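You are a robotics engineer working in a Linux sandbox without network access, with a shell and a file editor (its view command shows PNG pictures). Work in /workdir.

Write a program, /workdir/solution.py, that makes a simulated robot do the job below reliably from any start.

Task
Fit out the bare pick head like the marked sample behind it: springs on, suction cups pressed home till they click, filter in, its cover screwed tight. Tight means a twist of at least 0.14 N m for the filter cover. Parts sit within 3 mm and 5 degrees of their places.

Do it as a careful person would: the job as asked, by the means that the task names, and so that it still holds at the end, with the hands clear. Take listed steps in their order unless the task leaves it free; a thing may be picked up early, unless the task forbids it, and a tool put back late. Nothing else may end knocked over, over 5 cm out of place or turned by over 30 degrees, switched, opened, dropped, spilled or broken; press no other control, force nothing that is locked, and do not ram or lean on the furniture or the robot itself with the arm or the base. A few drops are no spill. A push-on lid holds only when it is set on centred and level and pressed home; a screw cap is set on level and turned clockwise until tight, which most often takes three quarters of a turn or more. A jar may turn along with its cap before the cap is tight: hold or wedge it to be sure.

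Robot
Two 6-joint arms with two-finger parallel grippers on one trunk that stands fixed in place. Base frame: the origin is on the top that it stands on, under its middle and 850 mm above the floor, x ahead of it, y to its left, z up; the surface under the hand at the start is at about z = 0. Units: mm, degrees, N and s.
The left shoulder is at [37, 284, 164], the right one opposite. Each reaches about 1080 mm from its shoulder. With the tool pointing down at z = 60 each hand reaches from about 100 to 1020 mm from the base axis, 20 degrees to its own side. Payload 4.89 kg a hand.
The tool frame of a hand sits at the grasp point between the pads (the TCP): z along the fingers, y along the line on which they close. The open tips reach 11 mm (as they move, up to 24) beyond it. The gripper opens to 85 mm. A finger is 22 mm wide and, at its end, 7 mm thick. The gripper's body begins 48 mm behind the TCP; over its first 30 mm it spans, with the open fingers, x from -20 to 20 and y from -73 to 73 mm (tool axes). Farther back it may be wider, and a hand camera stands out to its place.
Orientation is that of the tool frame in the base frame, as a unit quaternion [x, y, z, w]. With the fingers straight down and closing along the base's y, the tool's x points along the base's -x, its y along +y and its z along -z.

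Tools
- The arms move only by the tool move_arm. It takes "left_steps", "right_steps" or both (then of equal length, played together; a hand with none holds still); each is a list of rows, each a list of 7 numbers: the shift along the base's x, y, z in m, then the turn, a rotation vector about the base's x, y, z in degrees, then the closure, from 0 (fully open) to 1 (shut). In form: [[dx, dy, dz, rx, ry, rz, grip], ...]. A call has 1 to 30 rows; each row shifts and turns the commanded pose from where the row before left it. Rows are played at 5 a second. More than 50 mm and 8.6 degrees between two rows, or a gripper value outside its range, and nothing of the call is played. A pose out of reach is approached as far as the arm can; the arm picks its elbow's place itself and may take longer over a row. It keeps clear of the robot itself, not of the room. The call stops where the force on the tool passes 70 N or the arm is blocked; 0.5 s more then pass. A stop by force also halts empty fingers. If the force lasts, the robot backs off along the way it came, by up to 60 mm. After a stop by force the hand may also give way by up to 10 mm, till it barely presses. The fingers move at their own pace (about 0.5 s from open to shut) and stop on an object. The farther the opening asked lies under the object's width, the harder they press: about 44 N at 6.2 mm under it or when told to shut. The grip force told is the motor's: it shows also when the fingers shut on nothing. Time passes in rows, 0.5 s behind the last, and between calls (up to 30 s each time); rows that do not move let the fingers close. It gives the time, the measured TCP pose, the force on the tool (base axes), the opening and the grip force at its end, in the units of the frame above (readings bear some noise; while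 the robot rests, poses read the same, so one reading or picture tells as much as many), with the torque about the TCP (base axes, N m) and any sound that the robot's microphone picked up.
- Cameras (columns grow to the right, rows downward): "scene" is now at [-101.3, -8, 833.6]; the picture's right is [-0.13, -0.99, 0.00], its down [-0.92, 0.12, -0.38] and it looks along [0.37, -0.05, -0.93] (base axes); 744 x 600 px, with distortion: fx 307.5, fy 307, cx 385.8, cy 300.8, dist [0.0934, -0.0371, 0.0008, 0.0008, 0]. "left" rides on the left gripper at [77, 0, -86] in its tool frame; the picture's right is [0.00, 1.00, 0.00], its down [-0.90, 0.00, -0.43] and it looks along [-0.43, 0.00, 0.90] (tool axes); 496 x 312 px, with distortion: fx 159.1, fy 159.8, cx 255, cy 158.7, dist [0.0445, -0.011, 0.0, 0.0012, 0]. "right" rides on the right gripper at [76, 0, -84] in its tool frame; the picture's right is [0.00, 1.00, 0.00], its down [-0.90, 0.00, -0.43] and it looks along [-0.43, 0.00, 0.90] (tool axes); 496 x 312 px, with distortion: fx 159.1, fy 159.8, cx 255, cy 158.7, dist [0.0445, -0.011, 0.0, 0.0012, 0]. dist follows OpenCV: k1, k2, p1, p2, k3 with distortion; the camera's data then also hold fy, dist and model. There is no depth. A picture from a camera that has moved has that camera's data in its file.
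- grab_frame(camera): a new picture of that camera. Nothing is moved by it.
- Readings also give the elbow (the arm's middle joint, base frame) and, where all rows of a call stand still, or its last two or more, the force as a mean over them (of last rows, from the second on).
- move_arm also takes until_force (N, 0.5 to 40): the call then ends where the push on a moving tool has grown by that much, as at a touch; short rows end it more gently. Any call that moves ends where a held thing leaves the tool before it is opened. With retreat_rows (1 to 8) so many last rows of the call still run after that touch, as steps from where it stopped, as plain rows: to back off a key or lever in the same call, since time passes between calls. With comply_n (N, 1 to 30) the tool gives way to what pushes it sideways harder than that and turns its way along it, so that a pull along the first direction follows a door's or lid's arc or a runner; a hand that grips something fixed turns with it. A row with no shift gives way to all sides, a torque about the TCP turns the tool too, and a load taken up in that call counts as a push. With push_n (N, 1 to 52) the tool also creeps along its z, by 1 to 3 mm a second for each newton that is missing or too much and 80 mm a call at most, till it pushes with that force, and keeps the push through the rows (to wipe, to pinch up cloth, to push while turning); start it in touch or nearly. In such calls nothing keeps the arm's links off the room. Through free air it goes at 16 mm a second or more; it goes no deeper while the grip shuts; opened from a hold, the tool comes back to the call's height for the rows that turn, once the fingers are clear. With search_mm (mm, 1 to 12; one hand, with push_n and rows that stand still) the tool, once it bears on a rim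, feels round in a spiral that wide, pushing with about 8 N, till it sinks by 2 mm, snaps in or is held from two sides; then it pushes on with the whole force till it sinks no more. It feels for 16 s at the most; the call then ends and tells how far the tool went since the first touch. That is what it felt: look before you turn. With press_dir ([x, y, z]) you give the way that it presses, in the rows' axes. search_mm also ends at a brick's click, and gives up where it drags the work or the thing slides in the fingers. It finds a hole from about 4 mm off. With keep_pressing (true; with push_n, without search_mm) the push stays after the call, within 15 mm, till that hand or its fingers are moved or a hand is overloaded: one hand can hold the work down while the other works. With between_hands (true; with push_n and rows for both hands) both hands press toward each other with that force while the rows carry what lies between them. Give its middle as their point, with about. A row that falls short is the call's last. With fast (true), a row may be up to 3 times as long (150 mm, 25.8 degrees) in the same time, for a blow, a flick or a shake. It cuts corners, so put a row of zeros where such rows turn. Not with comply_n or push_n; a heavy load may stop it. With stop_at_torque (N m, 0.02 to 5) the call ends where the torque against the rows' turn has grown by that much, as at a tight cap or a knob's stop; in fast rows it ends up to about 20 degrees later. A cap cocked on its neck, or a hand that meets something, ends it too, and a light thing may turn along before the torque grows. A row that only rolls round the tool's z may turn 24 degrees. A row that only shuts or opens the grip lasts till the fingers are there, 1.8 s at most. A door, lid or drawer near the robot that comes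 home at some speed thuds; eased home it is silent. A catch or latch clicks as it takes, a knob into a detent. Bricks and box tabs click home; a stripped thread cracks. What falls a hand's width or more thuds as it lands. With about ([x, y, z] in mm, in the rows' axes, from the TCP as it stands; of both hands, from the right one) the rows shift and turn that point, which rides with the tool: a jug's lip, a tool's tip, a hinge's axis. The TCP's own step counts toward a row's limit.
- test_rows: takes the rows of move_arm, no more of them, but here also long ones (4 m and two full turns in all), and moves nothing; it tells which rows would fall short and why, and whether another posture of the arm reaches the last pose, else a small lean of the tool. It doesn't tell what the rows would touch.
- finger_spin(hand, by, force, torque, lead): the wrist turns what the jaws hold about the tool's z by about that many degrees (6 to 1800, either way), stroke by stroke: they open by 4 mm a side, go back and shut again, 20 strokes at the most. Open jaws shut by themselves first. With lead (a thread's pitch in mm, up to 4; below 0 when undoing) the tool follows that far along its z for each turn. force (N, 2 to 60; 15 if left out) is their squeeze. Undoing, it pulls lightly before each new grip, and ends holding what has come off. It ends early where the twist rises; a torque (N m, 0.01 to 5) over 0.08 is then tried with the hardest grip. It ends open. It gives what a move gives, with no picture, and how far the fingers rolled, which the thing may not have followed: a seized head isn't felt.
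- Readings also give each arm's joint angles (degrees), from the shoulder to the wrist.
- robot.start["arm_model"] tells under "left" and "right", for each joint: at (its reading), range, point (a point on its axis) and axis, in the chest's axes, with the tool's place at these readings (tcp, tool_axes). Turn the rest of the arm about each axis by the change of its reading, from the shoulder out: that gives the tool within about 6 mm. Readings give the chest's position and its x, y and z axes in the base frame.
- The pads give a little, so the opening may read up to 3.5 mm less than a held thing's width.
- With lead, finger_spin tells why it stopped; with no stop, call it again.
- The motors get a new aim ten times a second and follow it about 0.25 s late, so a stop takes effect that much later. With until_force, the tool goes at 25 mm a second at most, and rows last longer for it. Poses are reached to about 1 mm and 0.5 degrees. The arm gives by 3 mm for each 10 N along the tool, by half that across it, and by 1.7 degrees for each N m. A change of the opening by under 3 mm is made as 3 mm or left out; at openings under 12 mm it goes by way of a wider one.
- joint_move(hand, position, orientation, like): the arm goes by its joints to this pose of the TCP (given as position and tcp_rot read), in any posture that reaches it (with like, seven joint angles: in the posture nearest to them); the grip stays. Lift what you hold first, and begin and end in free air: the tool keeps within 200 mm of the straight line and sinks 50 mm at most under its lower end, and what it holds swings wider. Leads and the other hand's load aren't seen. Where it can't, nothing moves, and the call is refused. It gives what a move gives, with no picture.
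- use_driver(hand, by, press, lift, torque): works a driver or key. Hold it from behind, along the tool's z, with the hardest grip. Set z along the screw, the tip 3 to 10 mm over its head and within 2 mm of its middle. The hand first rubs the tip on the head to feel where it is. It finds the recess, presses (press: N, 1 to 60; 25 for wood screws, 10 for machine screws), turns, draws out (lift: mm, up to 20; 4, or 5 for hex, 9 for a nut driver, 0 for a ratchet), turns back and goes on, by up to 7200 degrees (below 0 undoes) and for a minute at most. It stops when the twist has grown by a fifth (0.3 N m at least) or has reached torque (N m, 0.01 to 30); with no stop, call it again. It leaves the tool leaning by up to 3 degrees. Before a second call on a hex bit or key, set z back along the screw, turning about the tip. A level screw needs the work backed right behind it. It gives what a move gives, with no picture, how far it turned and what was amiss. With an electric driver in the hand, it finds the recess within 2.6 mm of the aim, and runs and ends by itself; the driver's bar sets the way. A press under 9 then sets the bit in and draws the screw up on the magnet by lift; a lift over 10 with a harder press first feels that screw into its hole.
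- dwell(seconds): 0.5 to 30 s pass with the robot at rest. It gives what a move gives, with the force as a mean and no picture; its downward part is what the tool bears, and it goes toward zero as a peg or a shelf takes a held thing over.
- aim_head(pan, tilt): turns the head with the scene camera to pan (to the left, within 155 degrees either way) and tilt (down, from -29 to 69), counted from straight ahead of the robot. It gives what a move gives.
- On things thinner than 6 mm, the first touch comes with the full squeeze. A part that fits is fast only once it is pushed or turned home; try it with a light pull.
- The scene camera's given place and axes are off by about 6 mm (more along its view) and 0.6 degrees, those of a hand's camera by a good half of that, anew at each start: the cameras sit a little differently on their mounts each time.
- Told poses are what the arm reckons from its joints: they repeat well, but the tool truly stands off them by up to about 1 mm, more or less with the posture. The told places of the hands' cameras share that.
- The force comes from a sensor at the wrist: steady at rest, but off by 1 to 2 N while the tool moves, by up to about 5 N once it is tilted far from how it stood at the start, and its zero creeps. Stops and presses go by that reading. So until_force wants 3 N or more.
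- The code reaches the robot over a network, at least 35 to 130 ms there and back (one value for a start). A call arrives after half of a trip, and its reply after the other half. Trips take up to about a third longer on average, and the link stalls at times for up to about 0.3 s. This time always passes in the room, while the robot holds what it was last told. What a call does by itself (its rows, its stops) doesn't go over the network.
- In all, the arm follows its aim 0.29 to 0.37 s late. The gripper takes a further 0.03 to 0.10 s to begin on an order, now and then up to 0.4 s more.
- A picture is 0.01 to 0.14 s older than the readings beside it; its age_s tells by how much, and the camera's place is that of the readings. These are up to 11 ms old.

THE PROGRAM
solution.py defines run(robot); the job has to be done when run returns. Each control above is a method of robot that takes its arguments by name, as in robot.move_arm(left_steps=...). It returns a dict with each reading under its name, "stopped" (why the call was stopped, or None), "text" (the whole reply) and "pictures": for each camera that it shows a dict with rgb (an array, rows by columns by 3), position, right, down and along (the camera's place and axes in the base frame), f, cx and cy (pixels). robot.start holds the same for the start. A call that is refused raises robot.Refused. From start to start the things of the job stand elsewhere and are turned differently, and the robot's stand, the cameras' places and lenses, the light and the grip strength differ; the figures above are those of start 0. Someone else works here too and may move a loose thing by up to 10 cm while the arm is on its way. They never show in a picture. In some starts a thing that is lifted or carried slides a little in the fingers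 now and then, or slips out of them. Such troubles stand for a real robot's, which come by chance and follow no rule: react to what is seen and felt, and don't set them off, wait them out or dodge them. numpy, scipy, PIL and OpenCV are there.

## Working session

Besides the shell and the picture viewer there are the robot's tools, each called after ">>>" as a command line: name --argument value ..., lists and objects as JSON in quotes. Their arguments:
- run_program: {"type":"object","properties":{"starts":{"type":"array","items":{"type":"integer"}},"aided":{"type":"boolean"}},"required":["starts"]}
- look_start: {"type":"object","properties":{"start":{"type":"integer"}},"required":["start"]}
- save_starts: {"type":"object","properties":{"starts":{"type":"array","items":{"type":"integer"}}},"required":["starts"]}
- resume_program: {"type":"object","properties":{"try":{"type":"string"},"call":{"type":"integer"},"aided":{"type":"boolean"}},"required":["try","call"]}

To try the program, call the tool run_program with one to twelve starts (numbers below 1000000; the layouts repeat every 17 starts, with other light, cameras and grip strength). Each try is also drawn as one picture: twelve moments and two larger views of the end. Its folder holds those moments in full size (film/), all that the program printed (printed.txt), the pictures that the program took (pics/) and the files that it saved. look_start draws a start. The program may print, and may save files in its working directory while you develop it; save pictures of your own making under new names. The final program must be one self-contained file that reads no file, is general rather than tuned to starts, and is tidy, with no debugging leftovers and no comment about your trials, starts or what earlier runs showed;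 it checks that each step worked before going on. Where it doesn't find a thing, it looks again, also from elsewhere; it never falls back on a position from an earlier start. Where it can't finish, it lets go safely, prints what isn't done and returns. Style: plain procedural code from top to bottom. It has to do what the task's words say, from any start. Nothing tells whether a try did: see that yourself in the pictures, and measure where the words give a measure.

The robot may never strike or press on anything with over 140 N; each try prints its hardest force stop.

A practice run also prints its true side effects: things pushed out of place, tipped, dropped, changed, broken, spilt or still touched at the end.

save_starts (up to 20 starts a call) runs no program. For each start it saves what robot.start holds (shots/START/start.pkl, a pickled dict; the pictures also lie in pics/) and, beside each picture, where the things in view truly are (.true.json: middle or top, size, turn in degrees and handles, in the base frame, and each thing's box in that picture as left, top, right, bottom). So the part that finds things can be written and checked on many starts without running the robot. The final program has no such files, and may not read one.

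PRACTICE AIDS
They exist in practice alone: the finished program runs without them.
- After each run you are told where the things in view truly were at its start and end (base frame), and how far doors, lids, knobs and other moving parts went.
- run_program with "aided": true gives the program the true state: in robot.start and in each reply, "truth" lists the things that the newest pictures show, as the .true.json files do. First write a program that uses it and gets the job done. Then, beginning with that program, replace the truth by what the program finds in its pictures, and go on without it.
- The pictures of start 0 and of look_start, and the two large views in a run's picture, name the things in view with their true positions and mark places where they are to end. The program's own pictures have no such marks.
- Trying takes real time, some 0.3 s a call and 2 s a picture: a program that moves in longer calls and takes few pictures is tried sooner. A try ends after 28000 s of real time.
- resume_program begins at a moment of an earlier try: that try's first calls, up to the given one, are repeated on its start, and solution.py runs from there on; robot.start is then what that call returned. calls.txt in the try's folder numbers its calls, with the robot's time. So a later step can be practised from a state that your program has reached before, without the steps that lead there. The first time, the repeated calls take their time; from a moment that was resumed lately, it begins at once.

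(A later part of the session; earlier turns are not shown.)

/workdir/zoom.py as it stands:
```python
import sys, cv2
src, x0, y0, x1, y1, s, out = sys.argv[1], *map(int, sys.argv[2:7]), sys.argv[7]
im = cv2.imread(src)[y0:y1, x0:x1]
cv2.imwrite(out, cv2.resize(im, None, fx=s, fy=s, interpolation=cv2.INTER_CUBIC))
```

View /workdir/view/a.png

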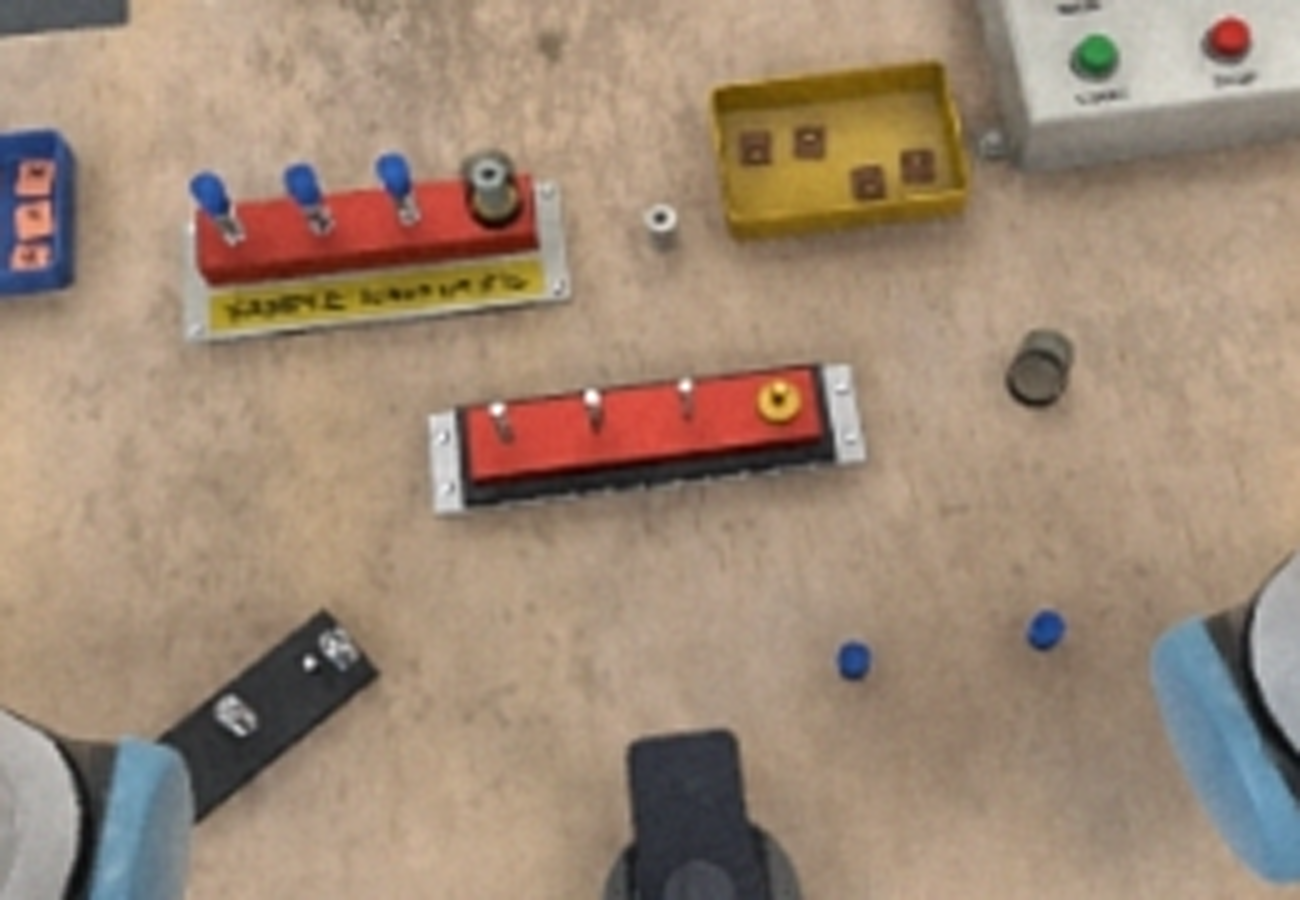

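View /workdir/view/grid0.png

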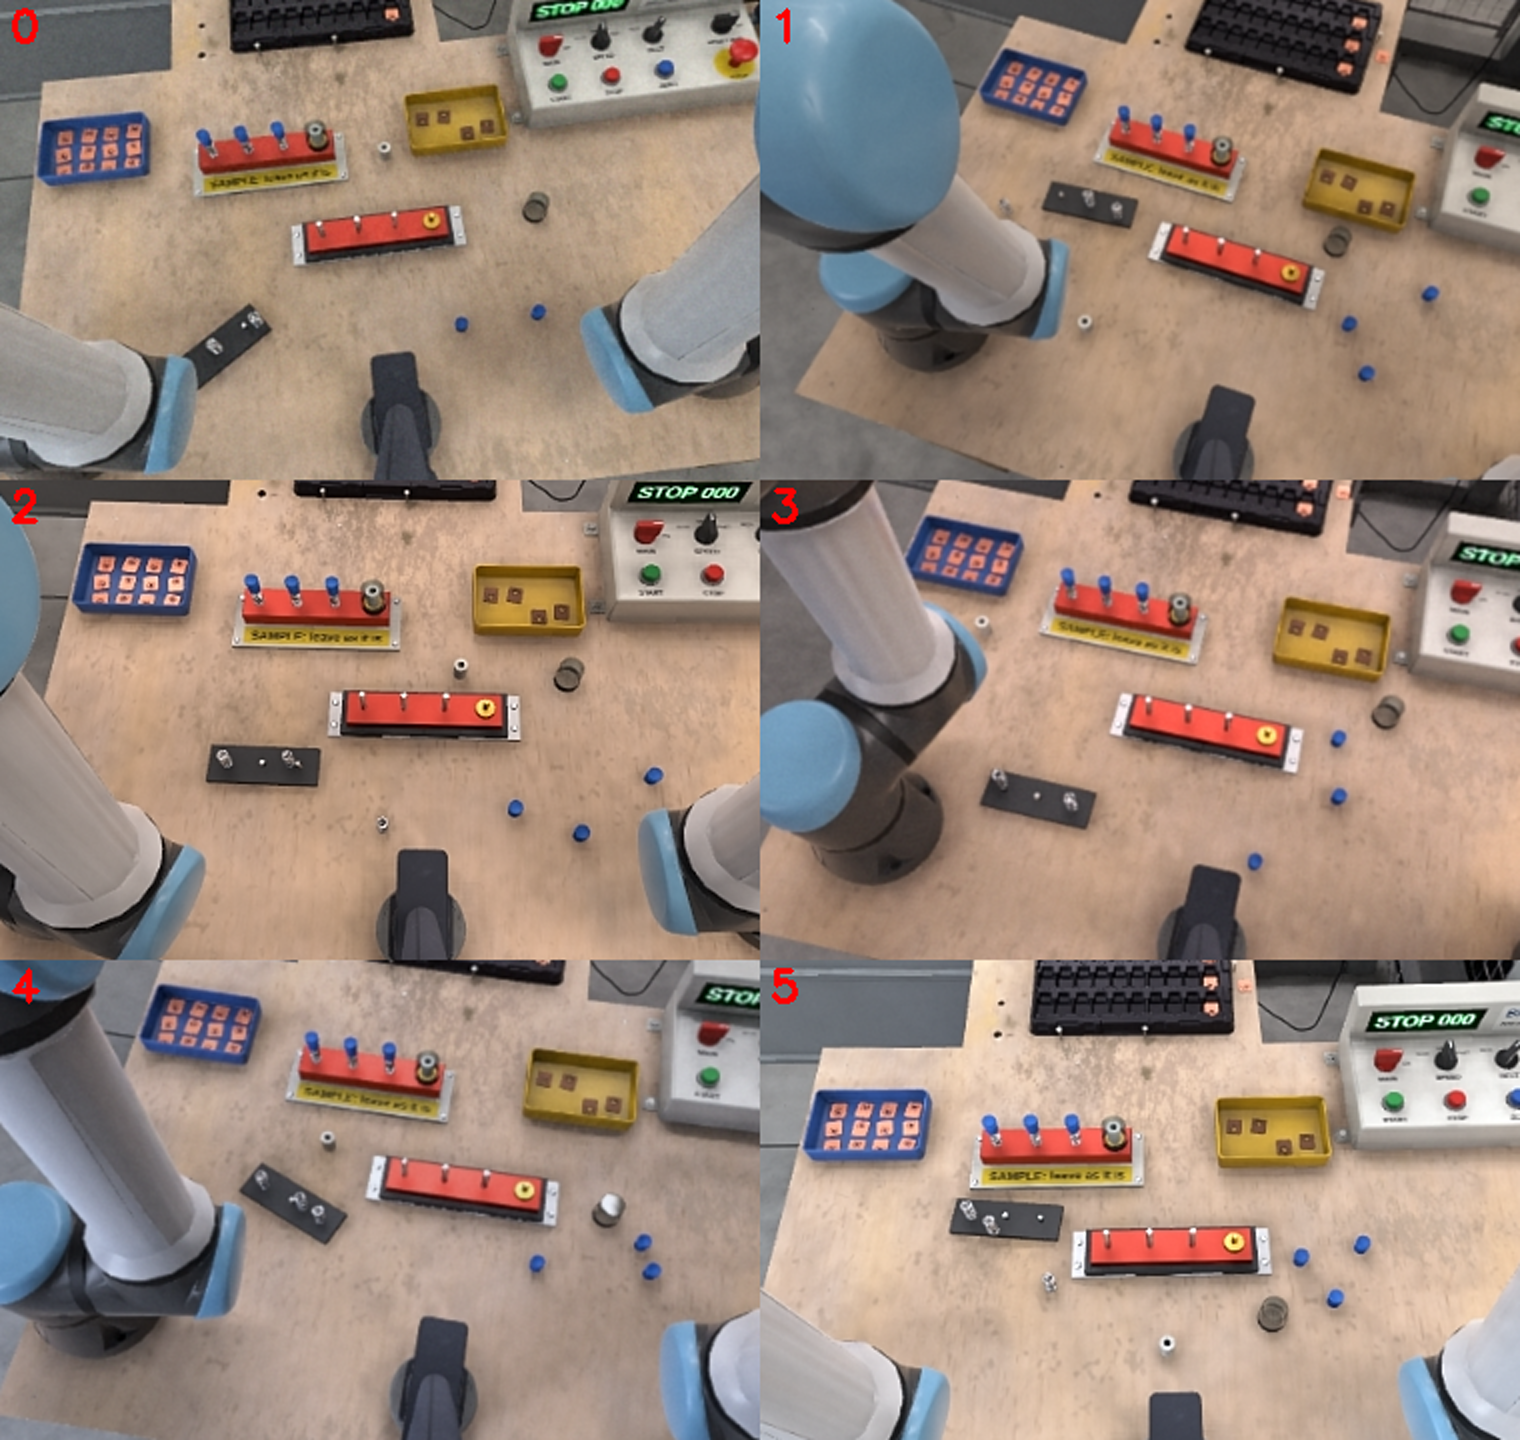

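View /workdir/view/grid1.png

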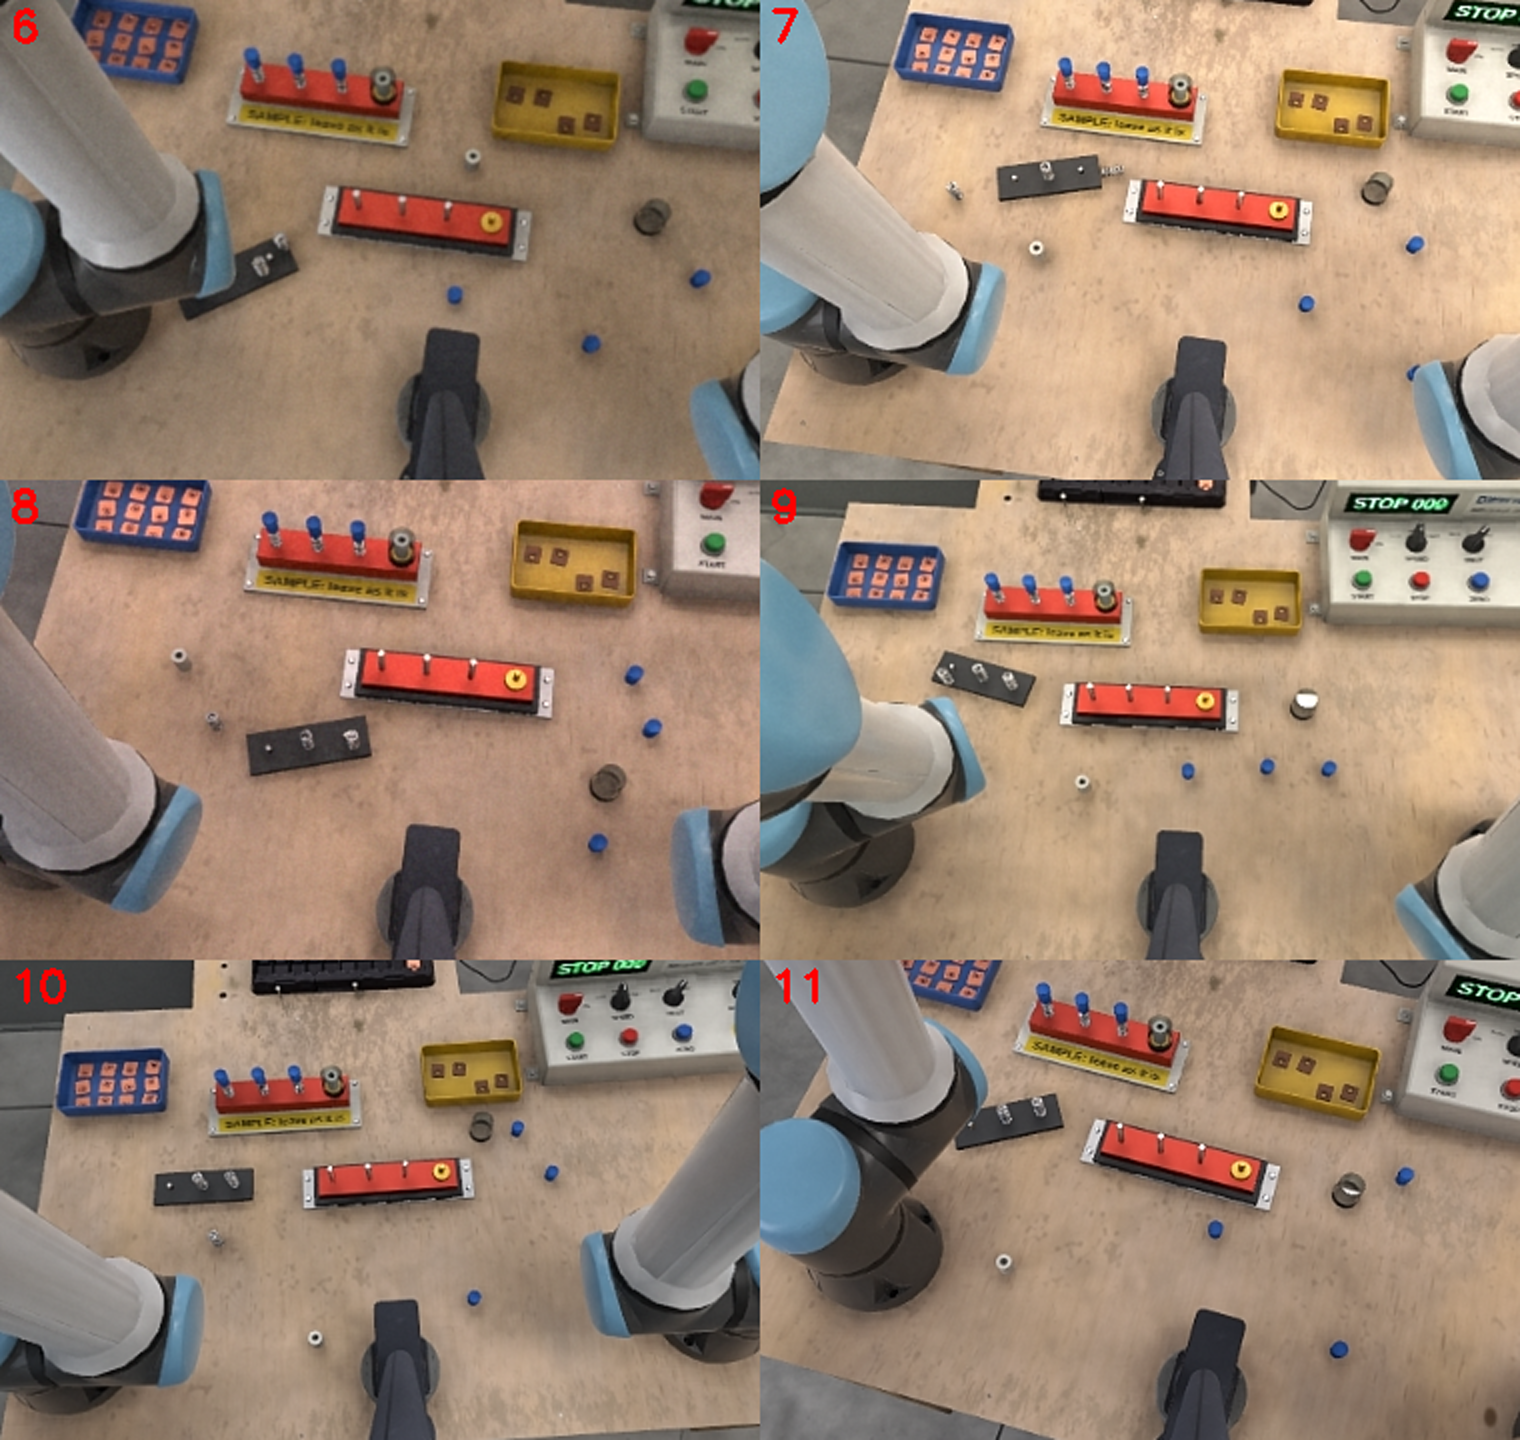

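View /workdir/view/grid2.png

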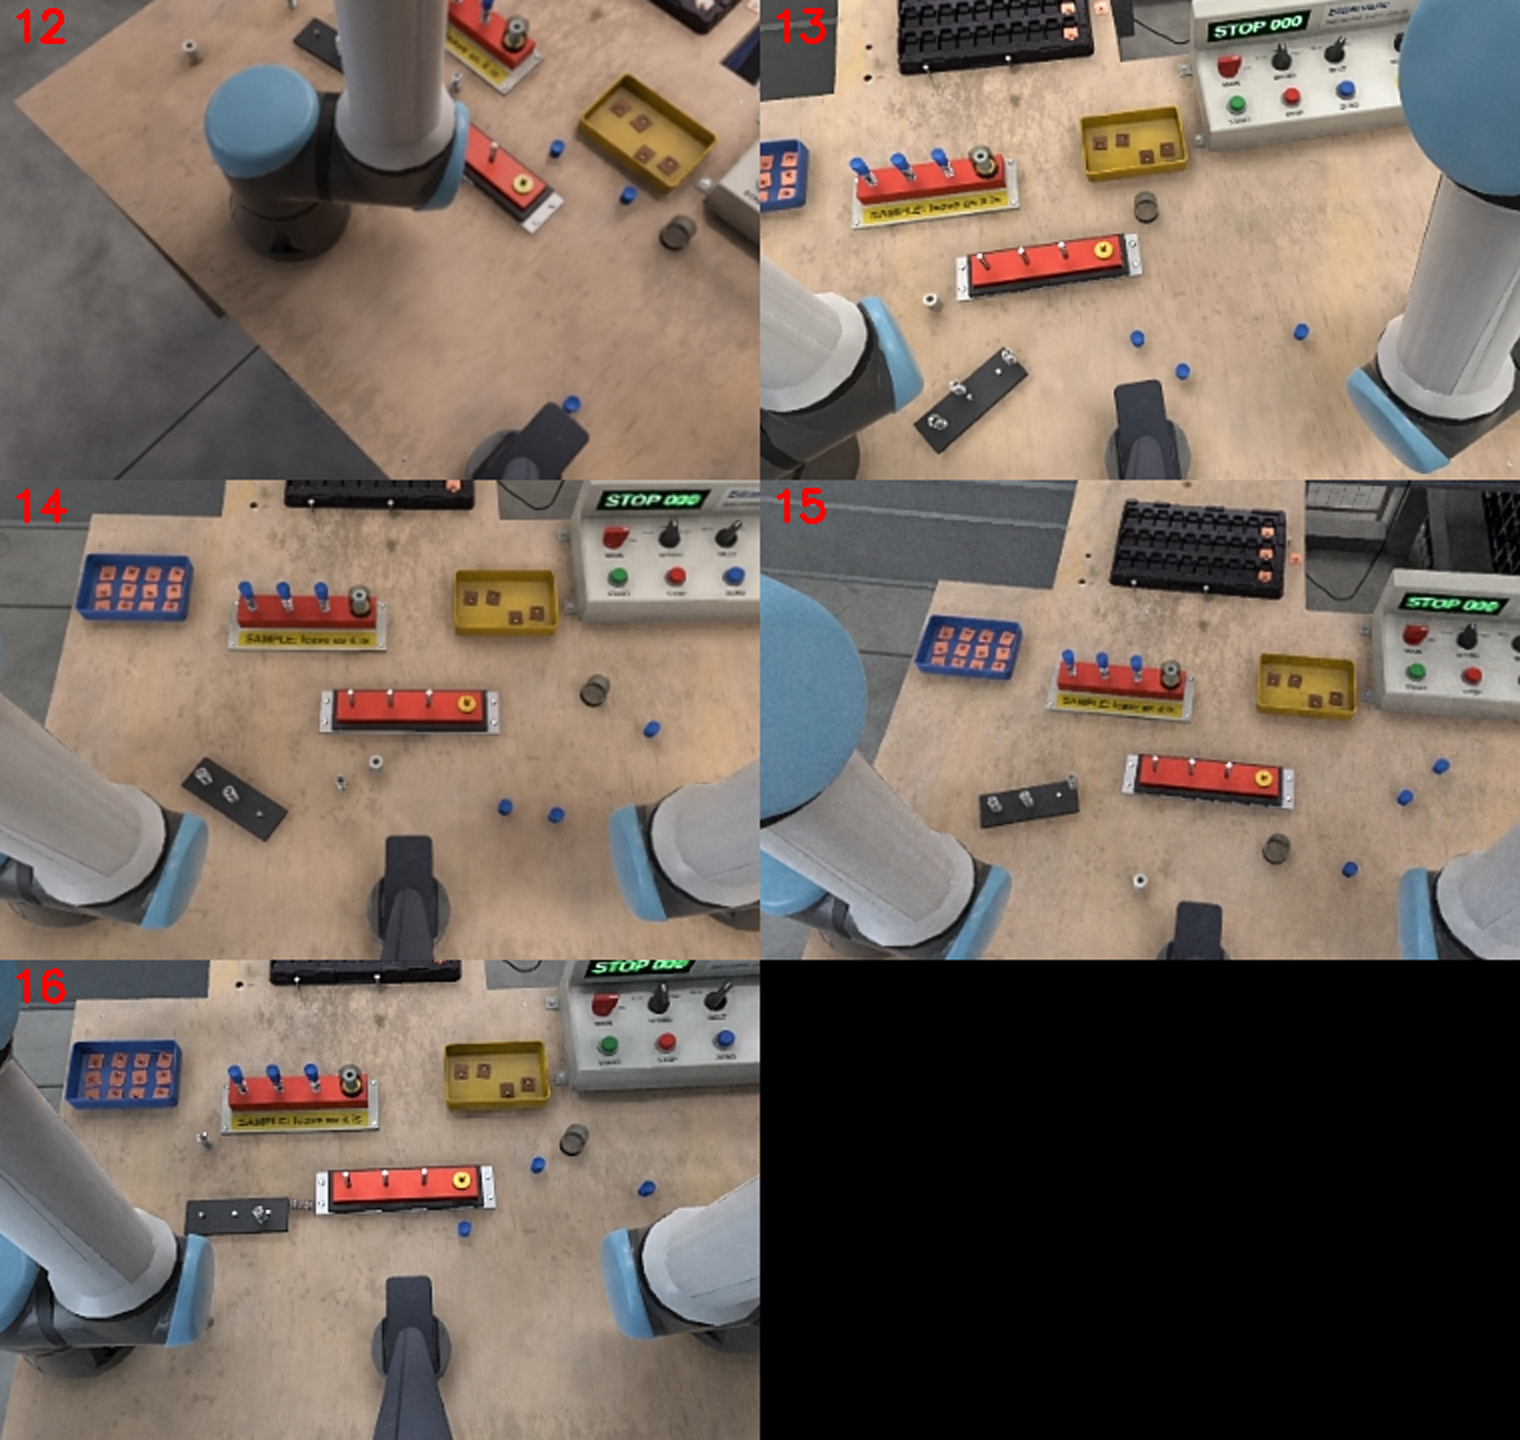

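>>> look_start --start 3

```text
t: 0.0
left_position: [329.6, 773.5, 292.9]
left_tcp_rot: [0.0, 1.0, 0.0, 0.0]
left_contact_force: [0.0, 0.0, 0.0]
left_moment: [0.0, 0.0, 0.0]
left_grip_width: 85.2
left_finger_force: 0.1
left_joint angles: [-70.2, -8.8, 0.0, 106.0, 97.2, 90.0, -70.2]
left_elbow: [45.0, 356.0, 584.0]
right_position: [388.8, -1.9, 356.2]
right_tcp_rot: [0.0, 1.0, 0.0, 0.001]
right_contact_force: [0.0, 0.0, 0.0]
right_moment: [0.0, 0.0, 0.0]
right_grip_width: 85.2
right_finger_force: 0.0
right_joint angles: [37.3, 3.1, 0.0, 85.5, 88.6, 90.0, 37.3]
right_elbow: [74.1, -401.1, 587.8]
chest position: [0.0, -0.1, 164.0]
chest axes: [[1.0, -0.0002, 0.0], [0.0002, 1.0, 0.0], [0.0, 0.0, 1.0]]
head pan, tilt: [13.2, 66.3]
pictures: runs/002_start3/pics/000_scene.png, runs/002_start3/pics/000_right.png, runs/002_start3/pics/000_left.png
```

View /workdir/runs/002_start3/pics/000_scene.png

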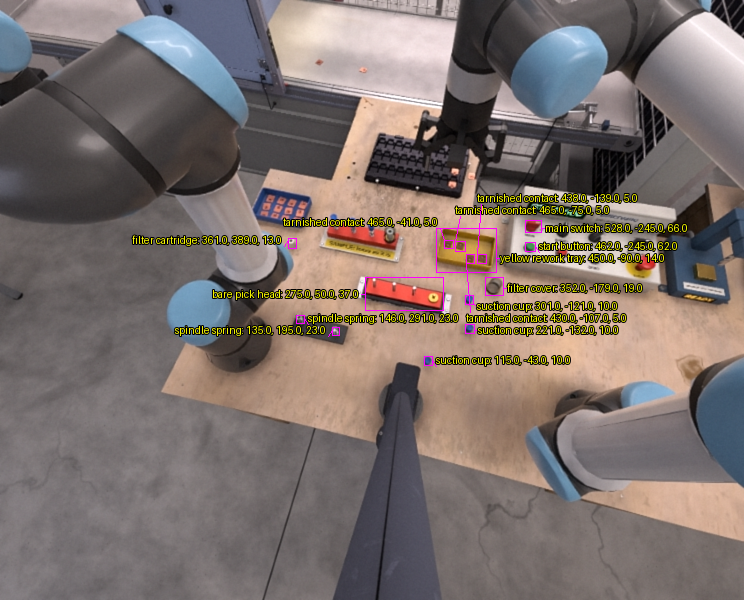

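```bash
cd /workdir; python3 zoom.py shots/3/pics/000_right.png 180 0 496 200 4 view/a.png; cat shots/3/pics/000_right.true.json | head -c 1500; echo; for s in 7 11 16; do python3 -c "
import json
for c in ['scene','left','right']:
  for t in json.load(open('shots/$s/pics/000_%s.true.json'%c))['things']:
    if 'spring' in t['name']: print($s,t)
"; done; ls -R runs | head
```

```text
{"time_s": 0.0, "things": [{"name": "spindle spring", "centre": [257.0, 447.0, 15.0], "size": [14.0, 13.0, 30.0], "yaw": 155.0, "tilt": 0, "foot_top_z": [0.0, 30.0], "box": [451, 44, 474, 55]}, {"name": "spindle spring", "centre": [146.0, 291.0, 23.0], "size": [14.0, 13.0, 30.0], "yaw": 32.0, "tilt": 0, "foot_top_z": [8.0, 38.0]}, {"name": "spindle spring", "centre": [135.0, 195.0, 23.0], "size": [14.0, 13.0, 30.0], "yaw": -91.0, "tilt": 0, "foot_top_z": [8.0, 38.0]}, {"name": "filter cartridge", "centre": [361.0, 389.0, 13.0], "size": [18.0, 17.0, 26.0], "yaw": 165.0, "tilt": 0, "foot_top_z": [0.0, 26.0], "box": [405, 97, 422, 105]}, {"name": "suction cup", "centre": [115.0, -43.0, 10.0], "size": [18.0, 18.0, 21.0], "yaw": -96.0, "tilt": 0, "foot_top_z": [0.0, 21.0]}, {"name": "suction cup", "centre": [221.0, -132.0, 10.0], "size": [18.0, 18.0, 21.0], "yaw": -93.0, "tilt": 0, "foot_top_z": [0.0, 21.0], "box": [188, 25, 200, 38]}, {"name": "suction cup", "centre": [301.0, -121.0, 10.0], "size": [18.0, 18.0, 21.0], "yaw": -72.0, "tilt": 0, "foot_top_z": [0.0, 21.0], "box": [200, 71, 209, 79]}, {"name": "filter cover", "centre": [352.0, -179.0, 19.0], "size": [33.0, 33.0, 38.0], "yaw": -25.0, "tilt": 0, "foot_top_z": [0.0, 39.0], "box": [173, 91, 193, 107]}, {"name": "bare pick head", "centre": [275.0, 50.0, 37.0], "size": [200.0, 44.0, 62.0], "yaw": -90.0, "tilt": 0, "foot_top_z": [6.0, 68.0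], "box": [233, 49, 326, 74]}, {"name": "tarnished contact", "centre": [465.0, -41.0, 5
7 {'name': 'spindle spring', 'centre': [253.0, 354.0, 15.0], 'size': [14.0, 13.0, 30.0], 'yaw': 110.0, 'tilt': 0, 'foot_top_z': [0.0, 30.0], 'box': [273, 261, 282, 270]}
7 {'name': 'spindle spring', 'centre': [295.0, 236.0, 23.0], 'size': [14.0, 13.0, 30.0], 'yaw': -74.0, 'tilt': 0, 'foot_top_z': [8.0, 38.0], 'box': [320, 251, 326, 260]}
7 {'name': 'spindle spring', 'centre': [316.0, 151.0, 7.0], 'size': [14.0, 13.0, 30.0], 'yaw': 16.0, 'tilt': 90, 'foot_top_z': [-3.0, 16.0], 'box': [351, 252, 361, 259]}
7 {'name': 'spindle spring', 'centre': [253.0, 354.0, 15.0], 'size': [14.0, 13.0, 30.0], 'yaw': 110.0, 'tilt': 0, 'foot_top_z': [0.0, 30.0]}
7 {'name': 'spindle spring', 'centre': [295.0, 236.0, 23.0], 'size': [14.0, 13.0, 30.0], 'yaw': -74.0, 'tilt': 0, 'foot_top_z': [8.0, 38.0]}
7 {'name': 'spindle spring', 'centre': [316.0, 151.0, 7.0], 'size': [14.0, 13.0, 30.0], 'yaw': 16.0, 'tilt': 90, 'foot_top_z': [-3.0, 16.0], 'box': [196, -5, 213, 5]}
7 {'name': 'spindle spring', 'centre': [253.0, 354.0, 15.0], 'size': [14.0, 13.0, 30.0], 'yaw': 110.0, 'tilt': 0, 'foot_top_z': [0.0, 30.0]}
7 {'name': 'spindle spring', 'centre': [295.0, 236.0, 23.0], 'size': [14.0, 13.0, 30.0], 'yaw': -74.0, 'tilt': 0, 'foot_top_z': [8.0, 38.0]}
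7 {'name': 'spindle spring', 'centre': [316.0, 151.0, 7.0], 'size': [14.0, 13.0, 30.0], 'yaw': 16.0, 'tilt': 90, 'foot_top_z': [-3.0, 16.0]}
11 {'name': 'spindle spring', 'centre': [239.0, 421.0, 7.0], 'size': [14.0, 13.0, 30.0], 'yaw': 28.0, 'tilt': 90, 'foot_top_z': [-2.0, 15.0]}
11 {'name': 'spindle spring', 'centre': [271.0, 335.0, 23.0], 'size': [14.0, 13.0, 30.0], 'yaw': -60.0, 'tilt': 0, 'foot_top_z': [8.0, 38.0], 'box': [299, 242, 306, 252]}
11 {'name': 'spindle spring', 'centre': [294.0, 296.0, 23.0], 'size': [14.0, 13.0, 30.0], 'yaw': -60.0, 'tilt': 0, 'foot_top_z': [8.0, 38.0], 'box': [315, 239, 323, 248]}
11 {'name': 'spindle spring', 'centre': [239.0, 421.0, 7.0], 'size': [14.0, 13.0, 30.0], 'yaw': 28.0, 'tilt': 90, 'foot_top_z': [-2.0, 15.0], 'box': [51, 74, 72, 89]}
11 {'name': 'spindle spring', 'centre': [271.0, 335.0, 23.0], 'size': [14.0, 13.0, 30.0], 'yaw': -60.0, 'tilt': 0, 'foot_top_z': [8.0, 38.0], 'box': [1, 96, 28, 105]}
11 {'name': 'spindle spring', 'centre': [294.0, 296.0, 23.0], 'size': [14.0, 13.0, 30.0], 'yaw': -60.0, 'tilt': 0, 'foot_top_z': [8.0, 38.0], 'box': [-5, 108, 16, 118]}
11 {'name': 'spindle spring', 'centre': [239.0, 421.0, 7.0], 'size': [14.0, 13.0, 30.0], 'yaw': 28.0, 'tilt': 90, 'foot_top_z': [-2.0, 15.0], 'box': [436, 38, 458, 51]}
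11 {'name': 'spindle spring', 'centre': [271.0, 335.0, 23.0], 'size': [14.0, 13.0, 30.0], 'yaw': -60.0, 'tilt': 0, 'foot_top_z': [8.0, 38.0], 'box': [398, 57, 415, 66]}
11 {'name': 'spindle spring', 'centre': [294.0, 296.0, 23.0], 'size': [14.0, 13.0, 30.0], 'yaw': -60.0, 'tilt': 0, 'foot_top_z': [8.0, 38.0], 'box': [376, 70, 392, 77]}
16 {'name': 'spindle spring', 'centre': [306.0, 283.0, 15.0], 'size': [14.0, 13.0, 30.0], 'yaw': 60.0, 'tilt': 0, 'foot_top_z': [0.0, 30.0], 'box': [279, 256, 286, 265]}
16 {'name': 'spindle spring', 'centre': [189.0, 198.0, 23.0], 'size': [14.0, 13.0, 30.0], 'yaw': 106.0, 'tilt': 0, 'foot_top_z': [8.0, 38.0], 'box': [306, 293, 314, 302]}
16 {'name': 'spindle spring', 'centre': [208.0, 145.0, 7.0], 'size': [14.0, 13.0, 30.0], 'yaw': 173.0, 'tilt': 90, 'foot_top_z': [-2.0, 15.0], 'box': [325, 290, 336, 295]}
16 {'name': 'spindle spring', 'centre': [306.0, 283.0, 15.0], 'size': [14.0, 13.0, 30.0], 'yaw': 60.0, 'tilt': 0, 'foot_top_z': [0.0, 30.0]}
16 {'name': 'spindle spring', 'centre': [189.0, 198.0, 23.0], 'size': [14.0, 13.0, 30.0], 'yaw': 106.0, 'tilt': 0, 'foot_top_z': [8.0, 38.0]}
16 {'name': 'spindle spring', 'centre': [208.0, 145.0, 7.0], 'size': [14.0, 13.0, 30.0], 'yaw': 173.0, 'tilt': 90, 'foot_top_z': [-2.0, 15.0]}
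16 {'name': 'spindle spring', 'centre': [306.0, 283.0, 15.0], 'size': [14.0, 13.0, 30.0], 'yaw': 60.0, 'tilt': 0, 'foot_top_z': [0.0, 30.0]}
16 {'name': 'spindle spring', 'centre': [189.0, 198.0, 23.0], 'size': [14.0, 13.0, 30.0], 'yaw': 106.0, 'tilt': 0, 'foot_top_z': [8.0, 38.0]}
16 {'name': 'spindle spring', 'centre': [208.0, 145.0, 7.0], 'size': [14.0, 13.0, 30.0], 'yaw': 173.0, 'tilt': 90, 'foot_top_z': [-2.0, 15.0]}
runs:
002_start3

runs/002_start3:
pics

runs/002_start3/pics:
000_left.json
000_left.png
000_right.json
```

View /workdir/view/a.png

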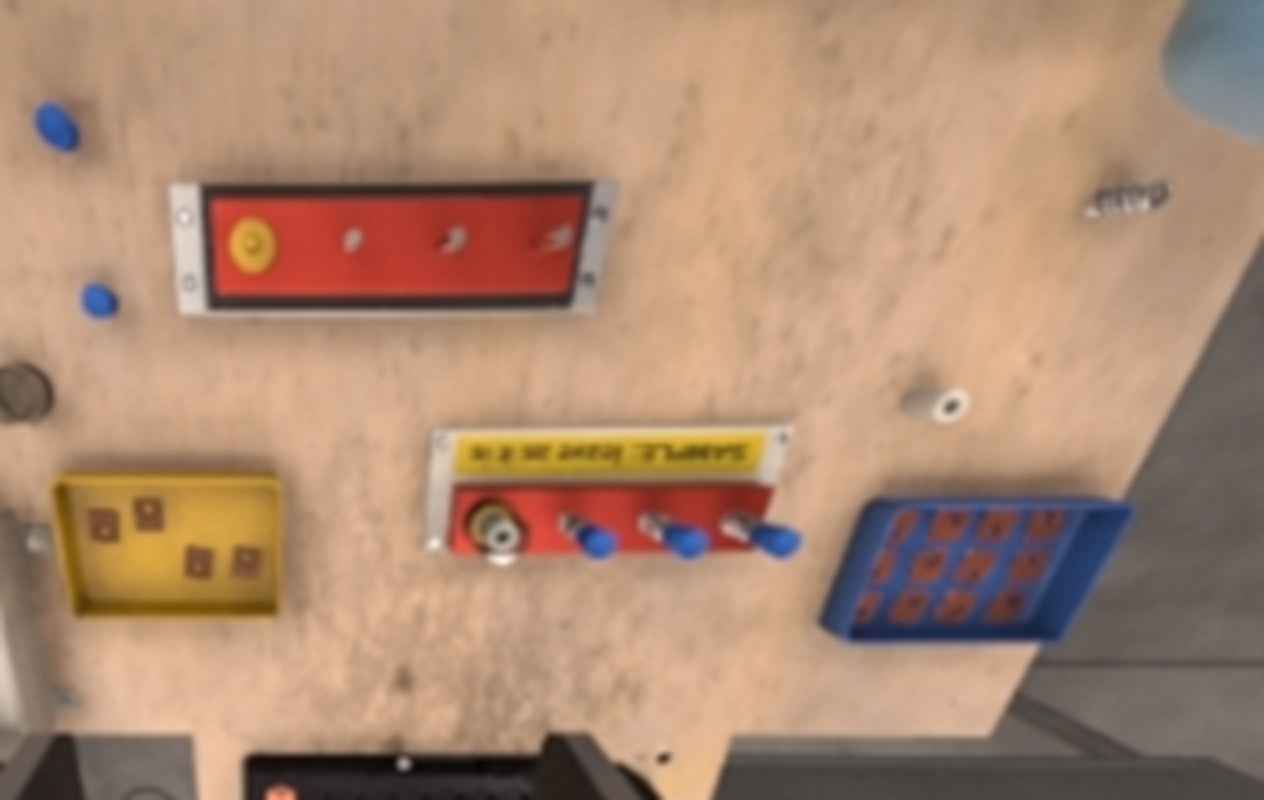

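```bash
cd /workdir; cat > base.py <<'EOF'
import numpy as np, cv2, time, pickle
from scipy.spatial.transform import Rotation as Rot
S = {}
DOWN = Rot.from_quat([0, 1, 0, 0])
def ori(yaw=0, tilt=0):
    return Rot.from_euler('z', yaw, degrees=True) * Rot.from_euler('y', tilt, degrees=True) * DOWN
def pose(hand):
    r = S['r']
    return np.array(r[hand + '_position']), Rot.from_quat(r[hand + '_tcp_rot'])
def rows_to(hand, p, R, grip, step=40, turn=8):
    p0, R0 = pose(hand)
    d = np.array(p, float) - p0
    rv = (R * R0.inv()).as_rotvec(degrees=True)
    n = int(max(1, np.ceil(np.linalg.norm(d) / step), np.ceil(np.linalg.norm(rv) / turn)))
    return [[*(d / n / 1000), *(rv / n), grip] for _ in range(n)]
def go(hand, p, R, grip, step=40, turn=8, **kw):
    rows = rows_to(hand, p, R, grip, step, turn)
    for i in range(0, len(rows), 30):
        S['r'] = r = S['robot'].move_arm(**{hand + '_steps': [[float(v) for v in w] for w in rows[i:i + 30]]}, **kw)
        if r['stopped']: break
    p1, R1 = pose(hand)
    print('go', hand, np.round(p, 1), 'err', np.round(p1 - p, 2), np.round((R1 * R.inv()).as_rotvec(degrees=True), 2), 'F', r[hand + '_contact_force'], 'w', r[hand + '_grip_width'], r['stopped'], 't', r['t'])
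    return r
EOF
cat base.py > solution.py; cat >> solution.py <<'EOF'
def run(robot):
    S['robot'] = robot; S['r'] = robot.start
    print(robot.start.keys())
    r = go('right', [275, -30, 250], ori(), 0)
    print(r['text']); print(r.keys()); print(r['pictures'].keys())
    t=time.time(); g = robot.grab_frame(camera='right'); print(time.time()-t, g['text'], g.keys())
    for t in g['truth']['things'] if isinstance(g['truth'],dict) else g['truth']: print(t)
    for p, R in [([285, -25, 110], ori()), ([285, 30, 110], ori()), ([275, -25, 105], ori(0,-35)), ([275, 30, 105], ori(0,-35)), ([275, 30, 150], ori(0,0)),
                 ([420, 90, 150], ori(0,0)), ([420, 70, 125], ori(0,-35)), ([420, 70, 160], ori(0,0)), ([352, -179, 160], ori(0,0)), ([352, -179, 75], ori(0,0)), ([301, -121, 75], ori(0,0)), ([301, -121, 45], ori(0,0)), ([301, -121, 250], ori(0,0))]:
        r = go('right', p, R, 0)
        g = robot.grab_frame(camera='right')
    r = go('right', [400, -300, 300], ori(), 0)
    for p, R in [([361, 389, 250], ori()), ([361, 389, 55], ori()), ([361, 389, 150], ori()), ([300, 300, 200], ori(-20)),([200, 200, 200], ori(-40))]:
        r = go('left', p, R, 0)
        print(r['text'])
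        g = robot.grab_frame(camera='left')
    g = robot.grab_frame(camera='scene')
EOF
```

```text
(no output)
```

>>> run_program --starts '[3]' --aided true

```text
start 3: the program ran to its end; ended at 33 s after 40 calls; force stops 0; side effects: none; picture: runs/003_start3/film.png
truly, at the start (base frame, mm): spindle spring middle [257.0, 447.0, 15.0], turned 155.0 degrees; spindle spring middle [146.0, 291.0, 23.0], turned 32.0 degrees; spindle spring middle [135.0, 195.0, 23.0], turned -91.0 degrees; filter cartridge middle [361.0, 389.0, 13.0], turned 165.0 degrees; suction cup middle [115.0, -43.0, 10.0], turned -96.0 degrees; suction cup middle [221.0, -132.0, 10.0], turned -93.0 degrees; suction cup middle [301.0, -121.0, 10.0], turned -72.0 degrees; filter cover middle [352.0, -179.0, 19.0], turned -25.0 degrees; bare pick head middle [275.0, 50.0, 37.0], turned -90.0 degrees; tarnished contact middle [465.0, -41.0, 5.0], turned -95.0 degrees; yellow rework tray middle [450.0, -90.0, 14.0], turned -90.0 degrees; tarnished contact middle [465.0, -75.0, 5.0], turned 80.0 degrees; tarnished contact middle [430.0, -107.0, 5.0], turned -90.0 degrees; tarnished contact middle [438.0, -139.0, 5.0], turned 86.0 degrees; start button middle [462.0, -245.0, 62.0], slid to -0.0 (shut 0.0, open 4.0); main switch middle [528.0, -245.0, 66.0], turned to 90.0 degrees (shut 0.0, open 90.0)
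truly, at the end (base frame, mm): spindle spring middle [257.0, 447.0, 15.0], turned 155.0 degrees; spindle spring middle [146.0, 291.0, 23.0], turned 32.0 degrees; spindle spring middle [135.0, 195.0, 23.0], turned -91.0 degrees; filter cartridge middle [361.0, 389.0, 13.0], turned 165.0 degrees; suction cup middle [115.0, -43.0, 10.0], turned -96.0 degrees; suction cup middle [221.0, -132.0, 10.0], turned -93.0 degrees; suction cup middle [301.0, -121.0, 10.0], turned -72.0 degrees; filter cover middle [352.0, -179.0, 19.0], turned -25.0 degrees; peg board middle [135.0, 240.0, 9.0], turned -91.0 degrees; stop button middle [462.0, -325.0, 62.0], slid to -0.0 (shut 0.0, open 4.0); bare pick head middle [275.0, 50.0, 37.0], turned -90.0 degrees; start button middle [462.0, -245.0, 62.0], slid to -0.0 (shut 0.0, open 4.0); zero button middle [462.0, -405.0, 62.0], slid to -0.0 (shut 0.0, open 4.0); speed dial middle [528.0, -325.0, 66.0], turned to 0.0 degrees (shut -60.0, open 60.0); main switch middle [528.0, -245.0, 66.0], turned to 90.0 degrees (shut 0.0, open 90.0); direction switch middle [528.0, -405.0, 66.0], turned to 45.0 degrees (shut -45.0, open 45.0)
truly, parts that move: start button slides from 0 (shut) to 4 (open) mm: -0 at the start, -0 to -0 on the way, -0 at the end; main switch turns from 0 (shut) to 90 (open) degrees: 90 at the start, 90 to 90 on the way, 90 at the end; stop button slides from 0 (shut) to 4 (open) mm: -0 at the start, -0 to -0 on the way, -0 at the end; zero button slides from 0 (shut) to 4 (open) mm: -0 at the start, -0 to -0 on the way, -0 at the end; speed dial turns from -60 (shut) to 60 (open) degrees: 0 at the start, 0 to 0 on the way, 0 at the end; direction switch turns from -45 (shut) to 45 (open) degrees: 45 at the start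, 45 to 45 on the way, 45 at the end; emergency stop slides from 0 (shut) to 8 (open) mm: 0 at the start, 0 to 0 on the way, 0 at the end
 0.001]
left_contact_force: [0.4, -0.1, -0.4]
left_moment: [-0.01, 0.07, 0.0]
left_grip_width: 85.2
left_finger_force: 0.1
left_joint angles: [-20.5, -26.6, 0.0, 139.5, 113.0, 90.0, -20.4]
left_elbow: [-116.2, 347.0, 543.9]
right_position: [399.6, -299.7, 300.4]
right_tcp_rot: [-0.002, 1.0, 0.0, 0.002]
right_contact_force: [-0.2, 0.7, 0.4]
right_moment: [-0.11, -0.01, -0.01]
right_grip_width: 85.2
right_finger_force: 0.0
right_joint angles: [-2.3, -21.8, 0.0, 114.3, 92.6, 90.0, -2.5]
right_elbow: [-98.0, -407.0, 559.1]
left joints allow a turn about the tool's z of: [150.0, -190.0]
chest position: [0.0, -0.1, 164.0]
chest axes: [[1.0, 0.0, 0.0], [0.0, 1.0, 0.0], [0.0, 0.0, 1.0]]
head pan, tilt: [13.2, 66.3]
go left [300 300 200] err [-0.5 -0.5 -0.5] [-0.02 -0.11  0.08] F [0.1, -0.1, -0.5] w 85.2 None t 30.9
t: 30.9
left_position: [299.5, 299.5, 199.5]
left_tcp_rot: [0.173, 0.985, 0.0, 0.001]
left_contact_force: [0.1, -0.1, -0.5]
left_moment: [-0.01, 0.03, 0.01]
left_grip_width: 85.2
left_finger_force: 0.1
left_joint angles: [-3.4, -36.9, 0.0, 136.1, 99.2, 90.0, -23.2]
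left_elbow: [-193.9, 398.0, 504.2]
right_position: [399.6, -299.7, 300.4]
right_tcp_rot: [-0.002, 1.0, 0.0, 0.002]
right_contact_force: [-0.3, 0.5, 0.6]
right_moment: [-0.08, -0.03, 0.0]
right_grip_width: 85.2
right_finger_force: 0.0
right_joint angles: [-2.3, -21.8, 0.0, 114.3, 92.6, 90.0, -2.5]
right_elbow: [-98.0, -407.0, 559.1]
left joints allow a turn about the tool's z of: [150.0, -190.0]
chest position: [0.0, -0.1, 164.0]
chest axes: [[1.0, 0.0, 0.0], [0.0, 1.0, 0.0], [0.0, 0.0, 1.0]]
head pan, tilt: [13.2, 66.3]
go left [200 200 200] err [-0.3  0.5  0.3] [-0.11  0.04 -0.13] F [0.5, -0.1, -0.1] w 85.2 None t 32.5
t: 32.5
left_position: [199.7, 200.5, 200.3]
left_tcp_rot: [0.343, 0.939, -0.001, 0.0]
left_contact_force: [0.5, -0.1, -0.1]
left_moment: [0.0, 0.11, 0.0]
left_grip_width: 85.2
left_finger_force: 0.1
left_joint angles: [26.4, -38.7, 0.0, 136.5, 97.9, 89.9, -13.6]
left_elbow: [-181.0, 532.0, 496.0]
right_position: [399.6, -299.7, 300.4]
right_tcp_rot: [-0.002, 1.0, 0.0, 0.002]
right_contact_force: [0.0, 0.7, 0.7]
right_moment: [-0.1, 0.03, 0.0]
right_grip_width: 85.2
right_finger_force: 0.0
right_joint angles: [-2.3, -21.8, 0.0, 114.3, 92.6, 90.0, -2.5]
right_elbow: [-98.0, -407.0, 559.1]
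left joints allow a turn about the tool's z of: [160.0, -180.0]
chest position: [0.0, -0.1, 164.0]
chest axes: [[1.0, 0.0, 0.0], [0.0, 1.0, 0.0], [0.0, 0.0, 1.0]]
head pan, tilt: [13.2, 66.3]
```

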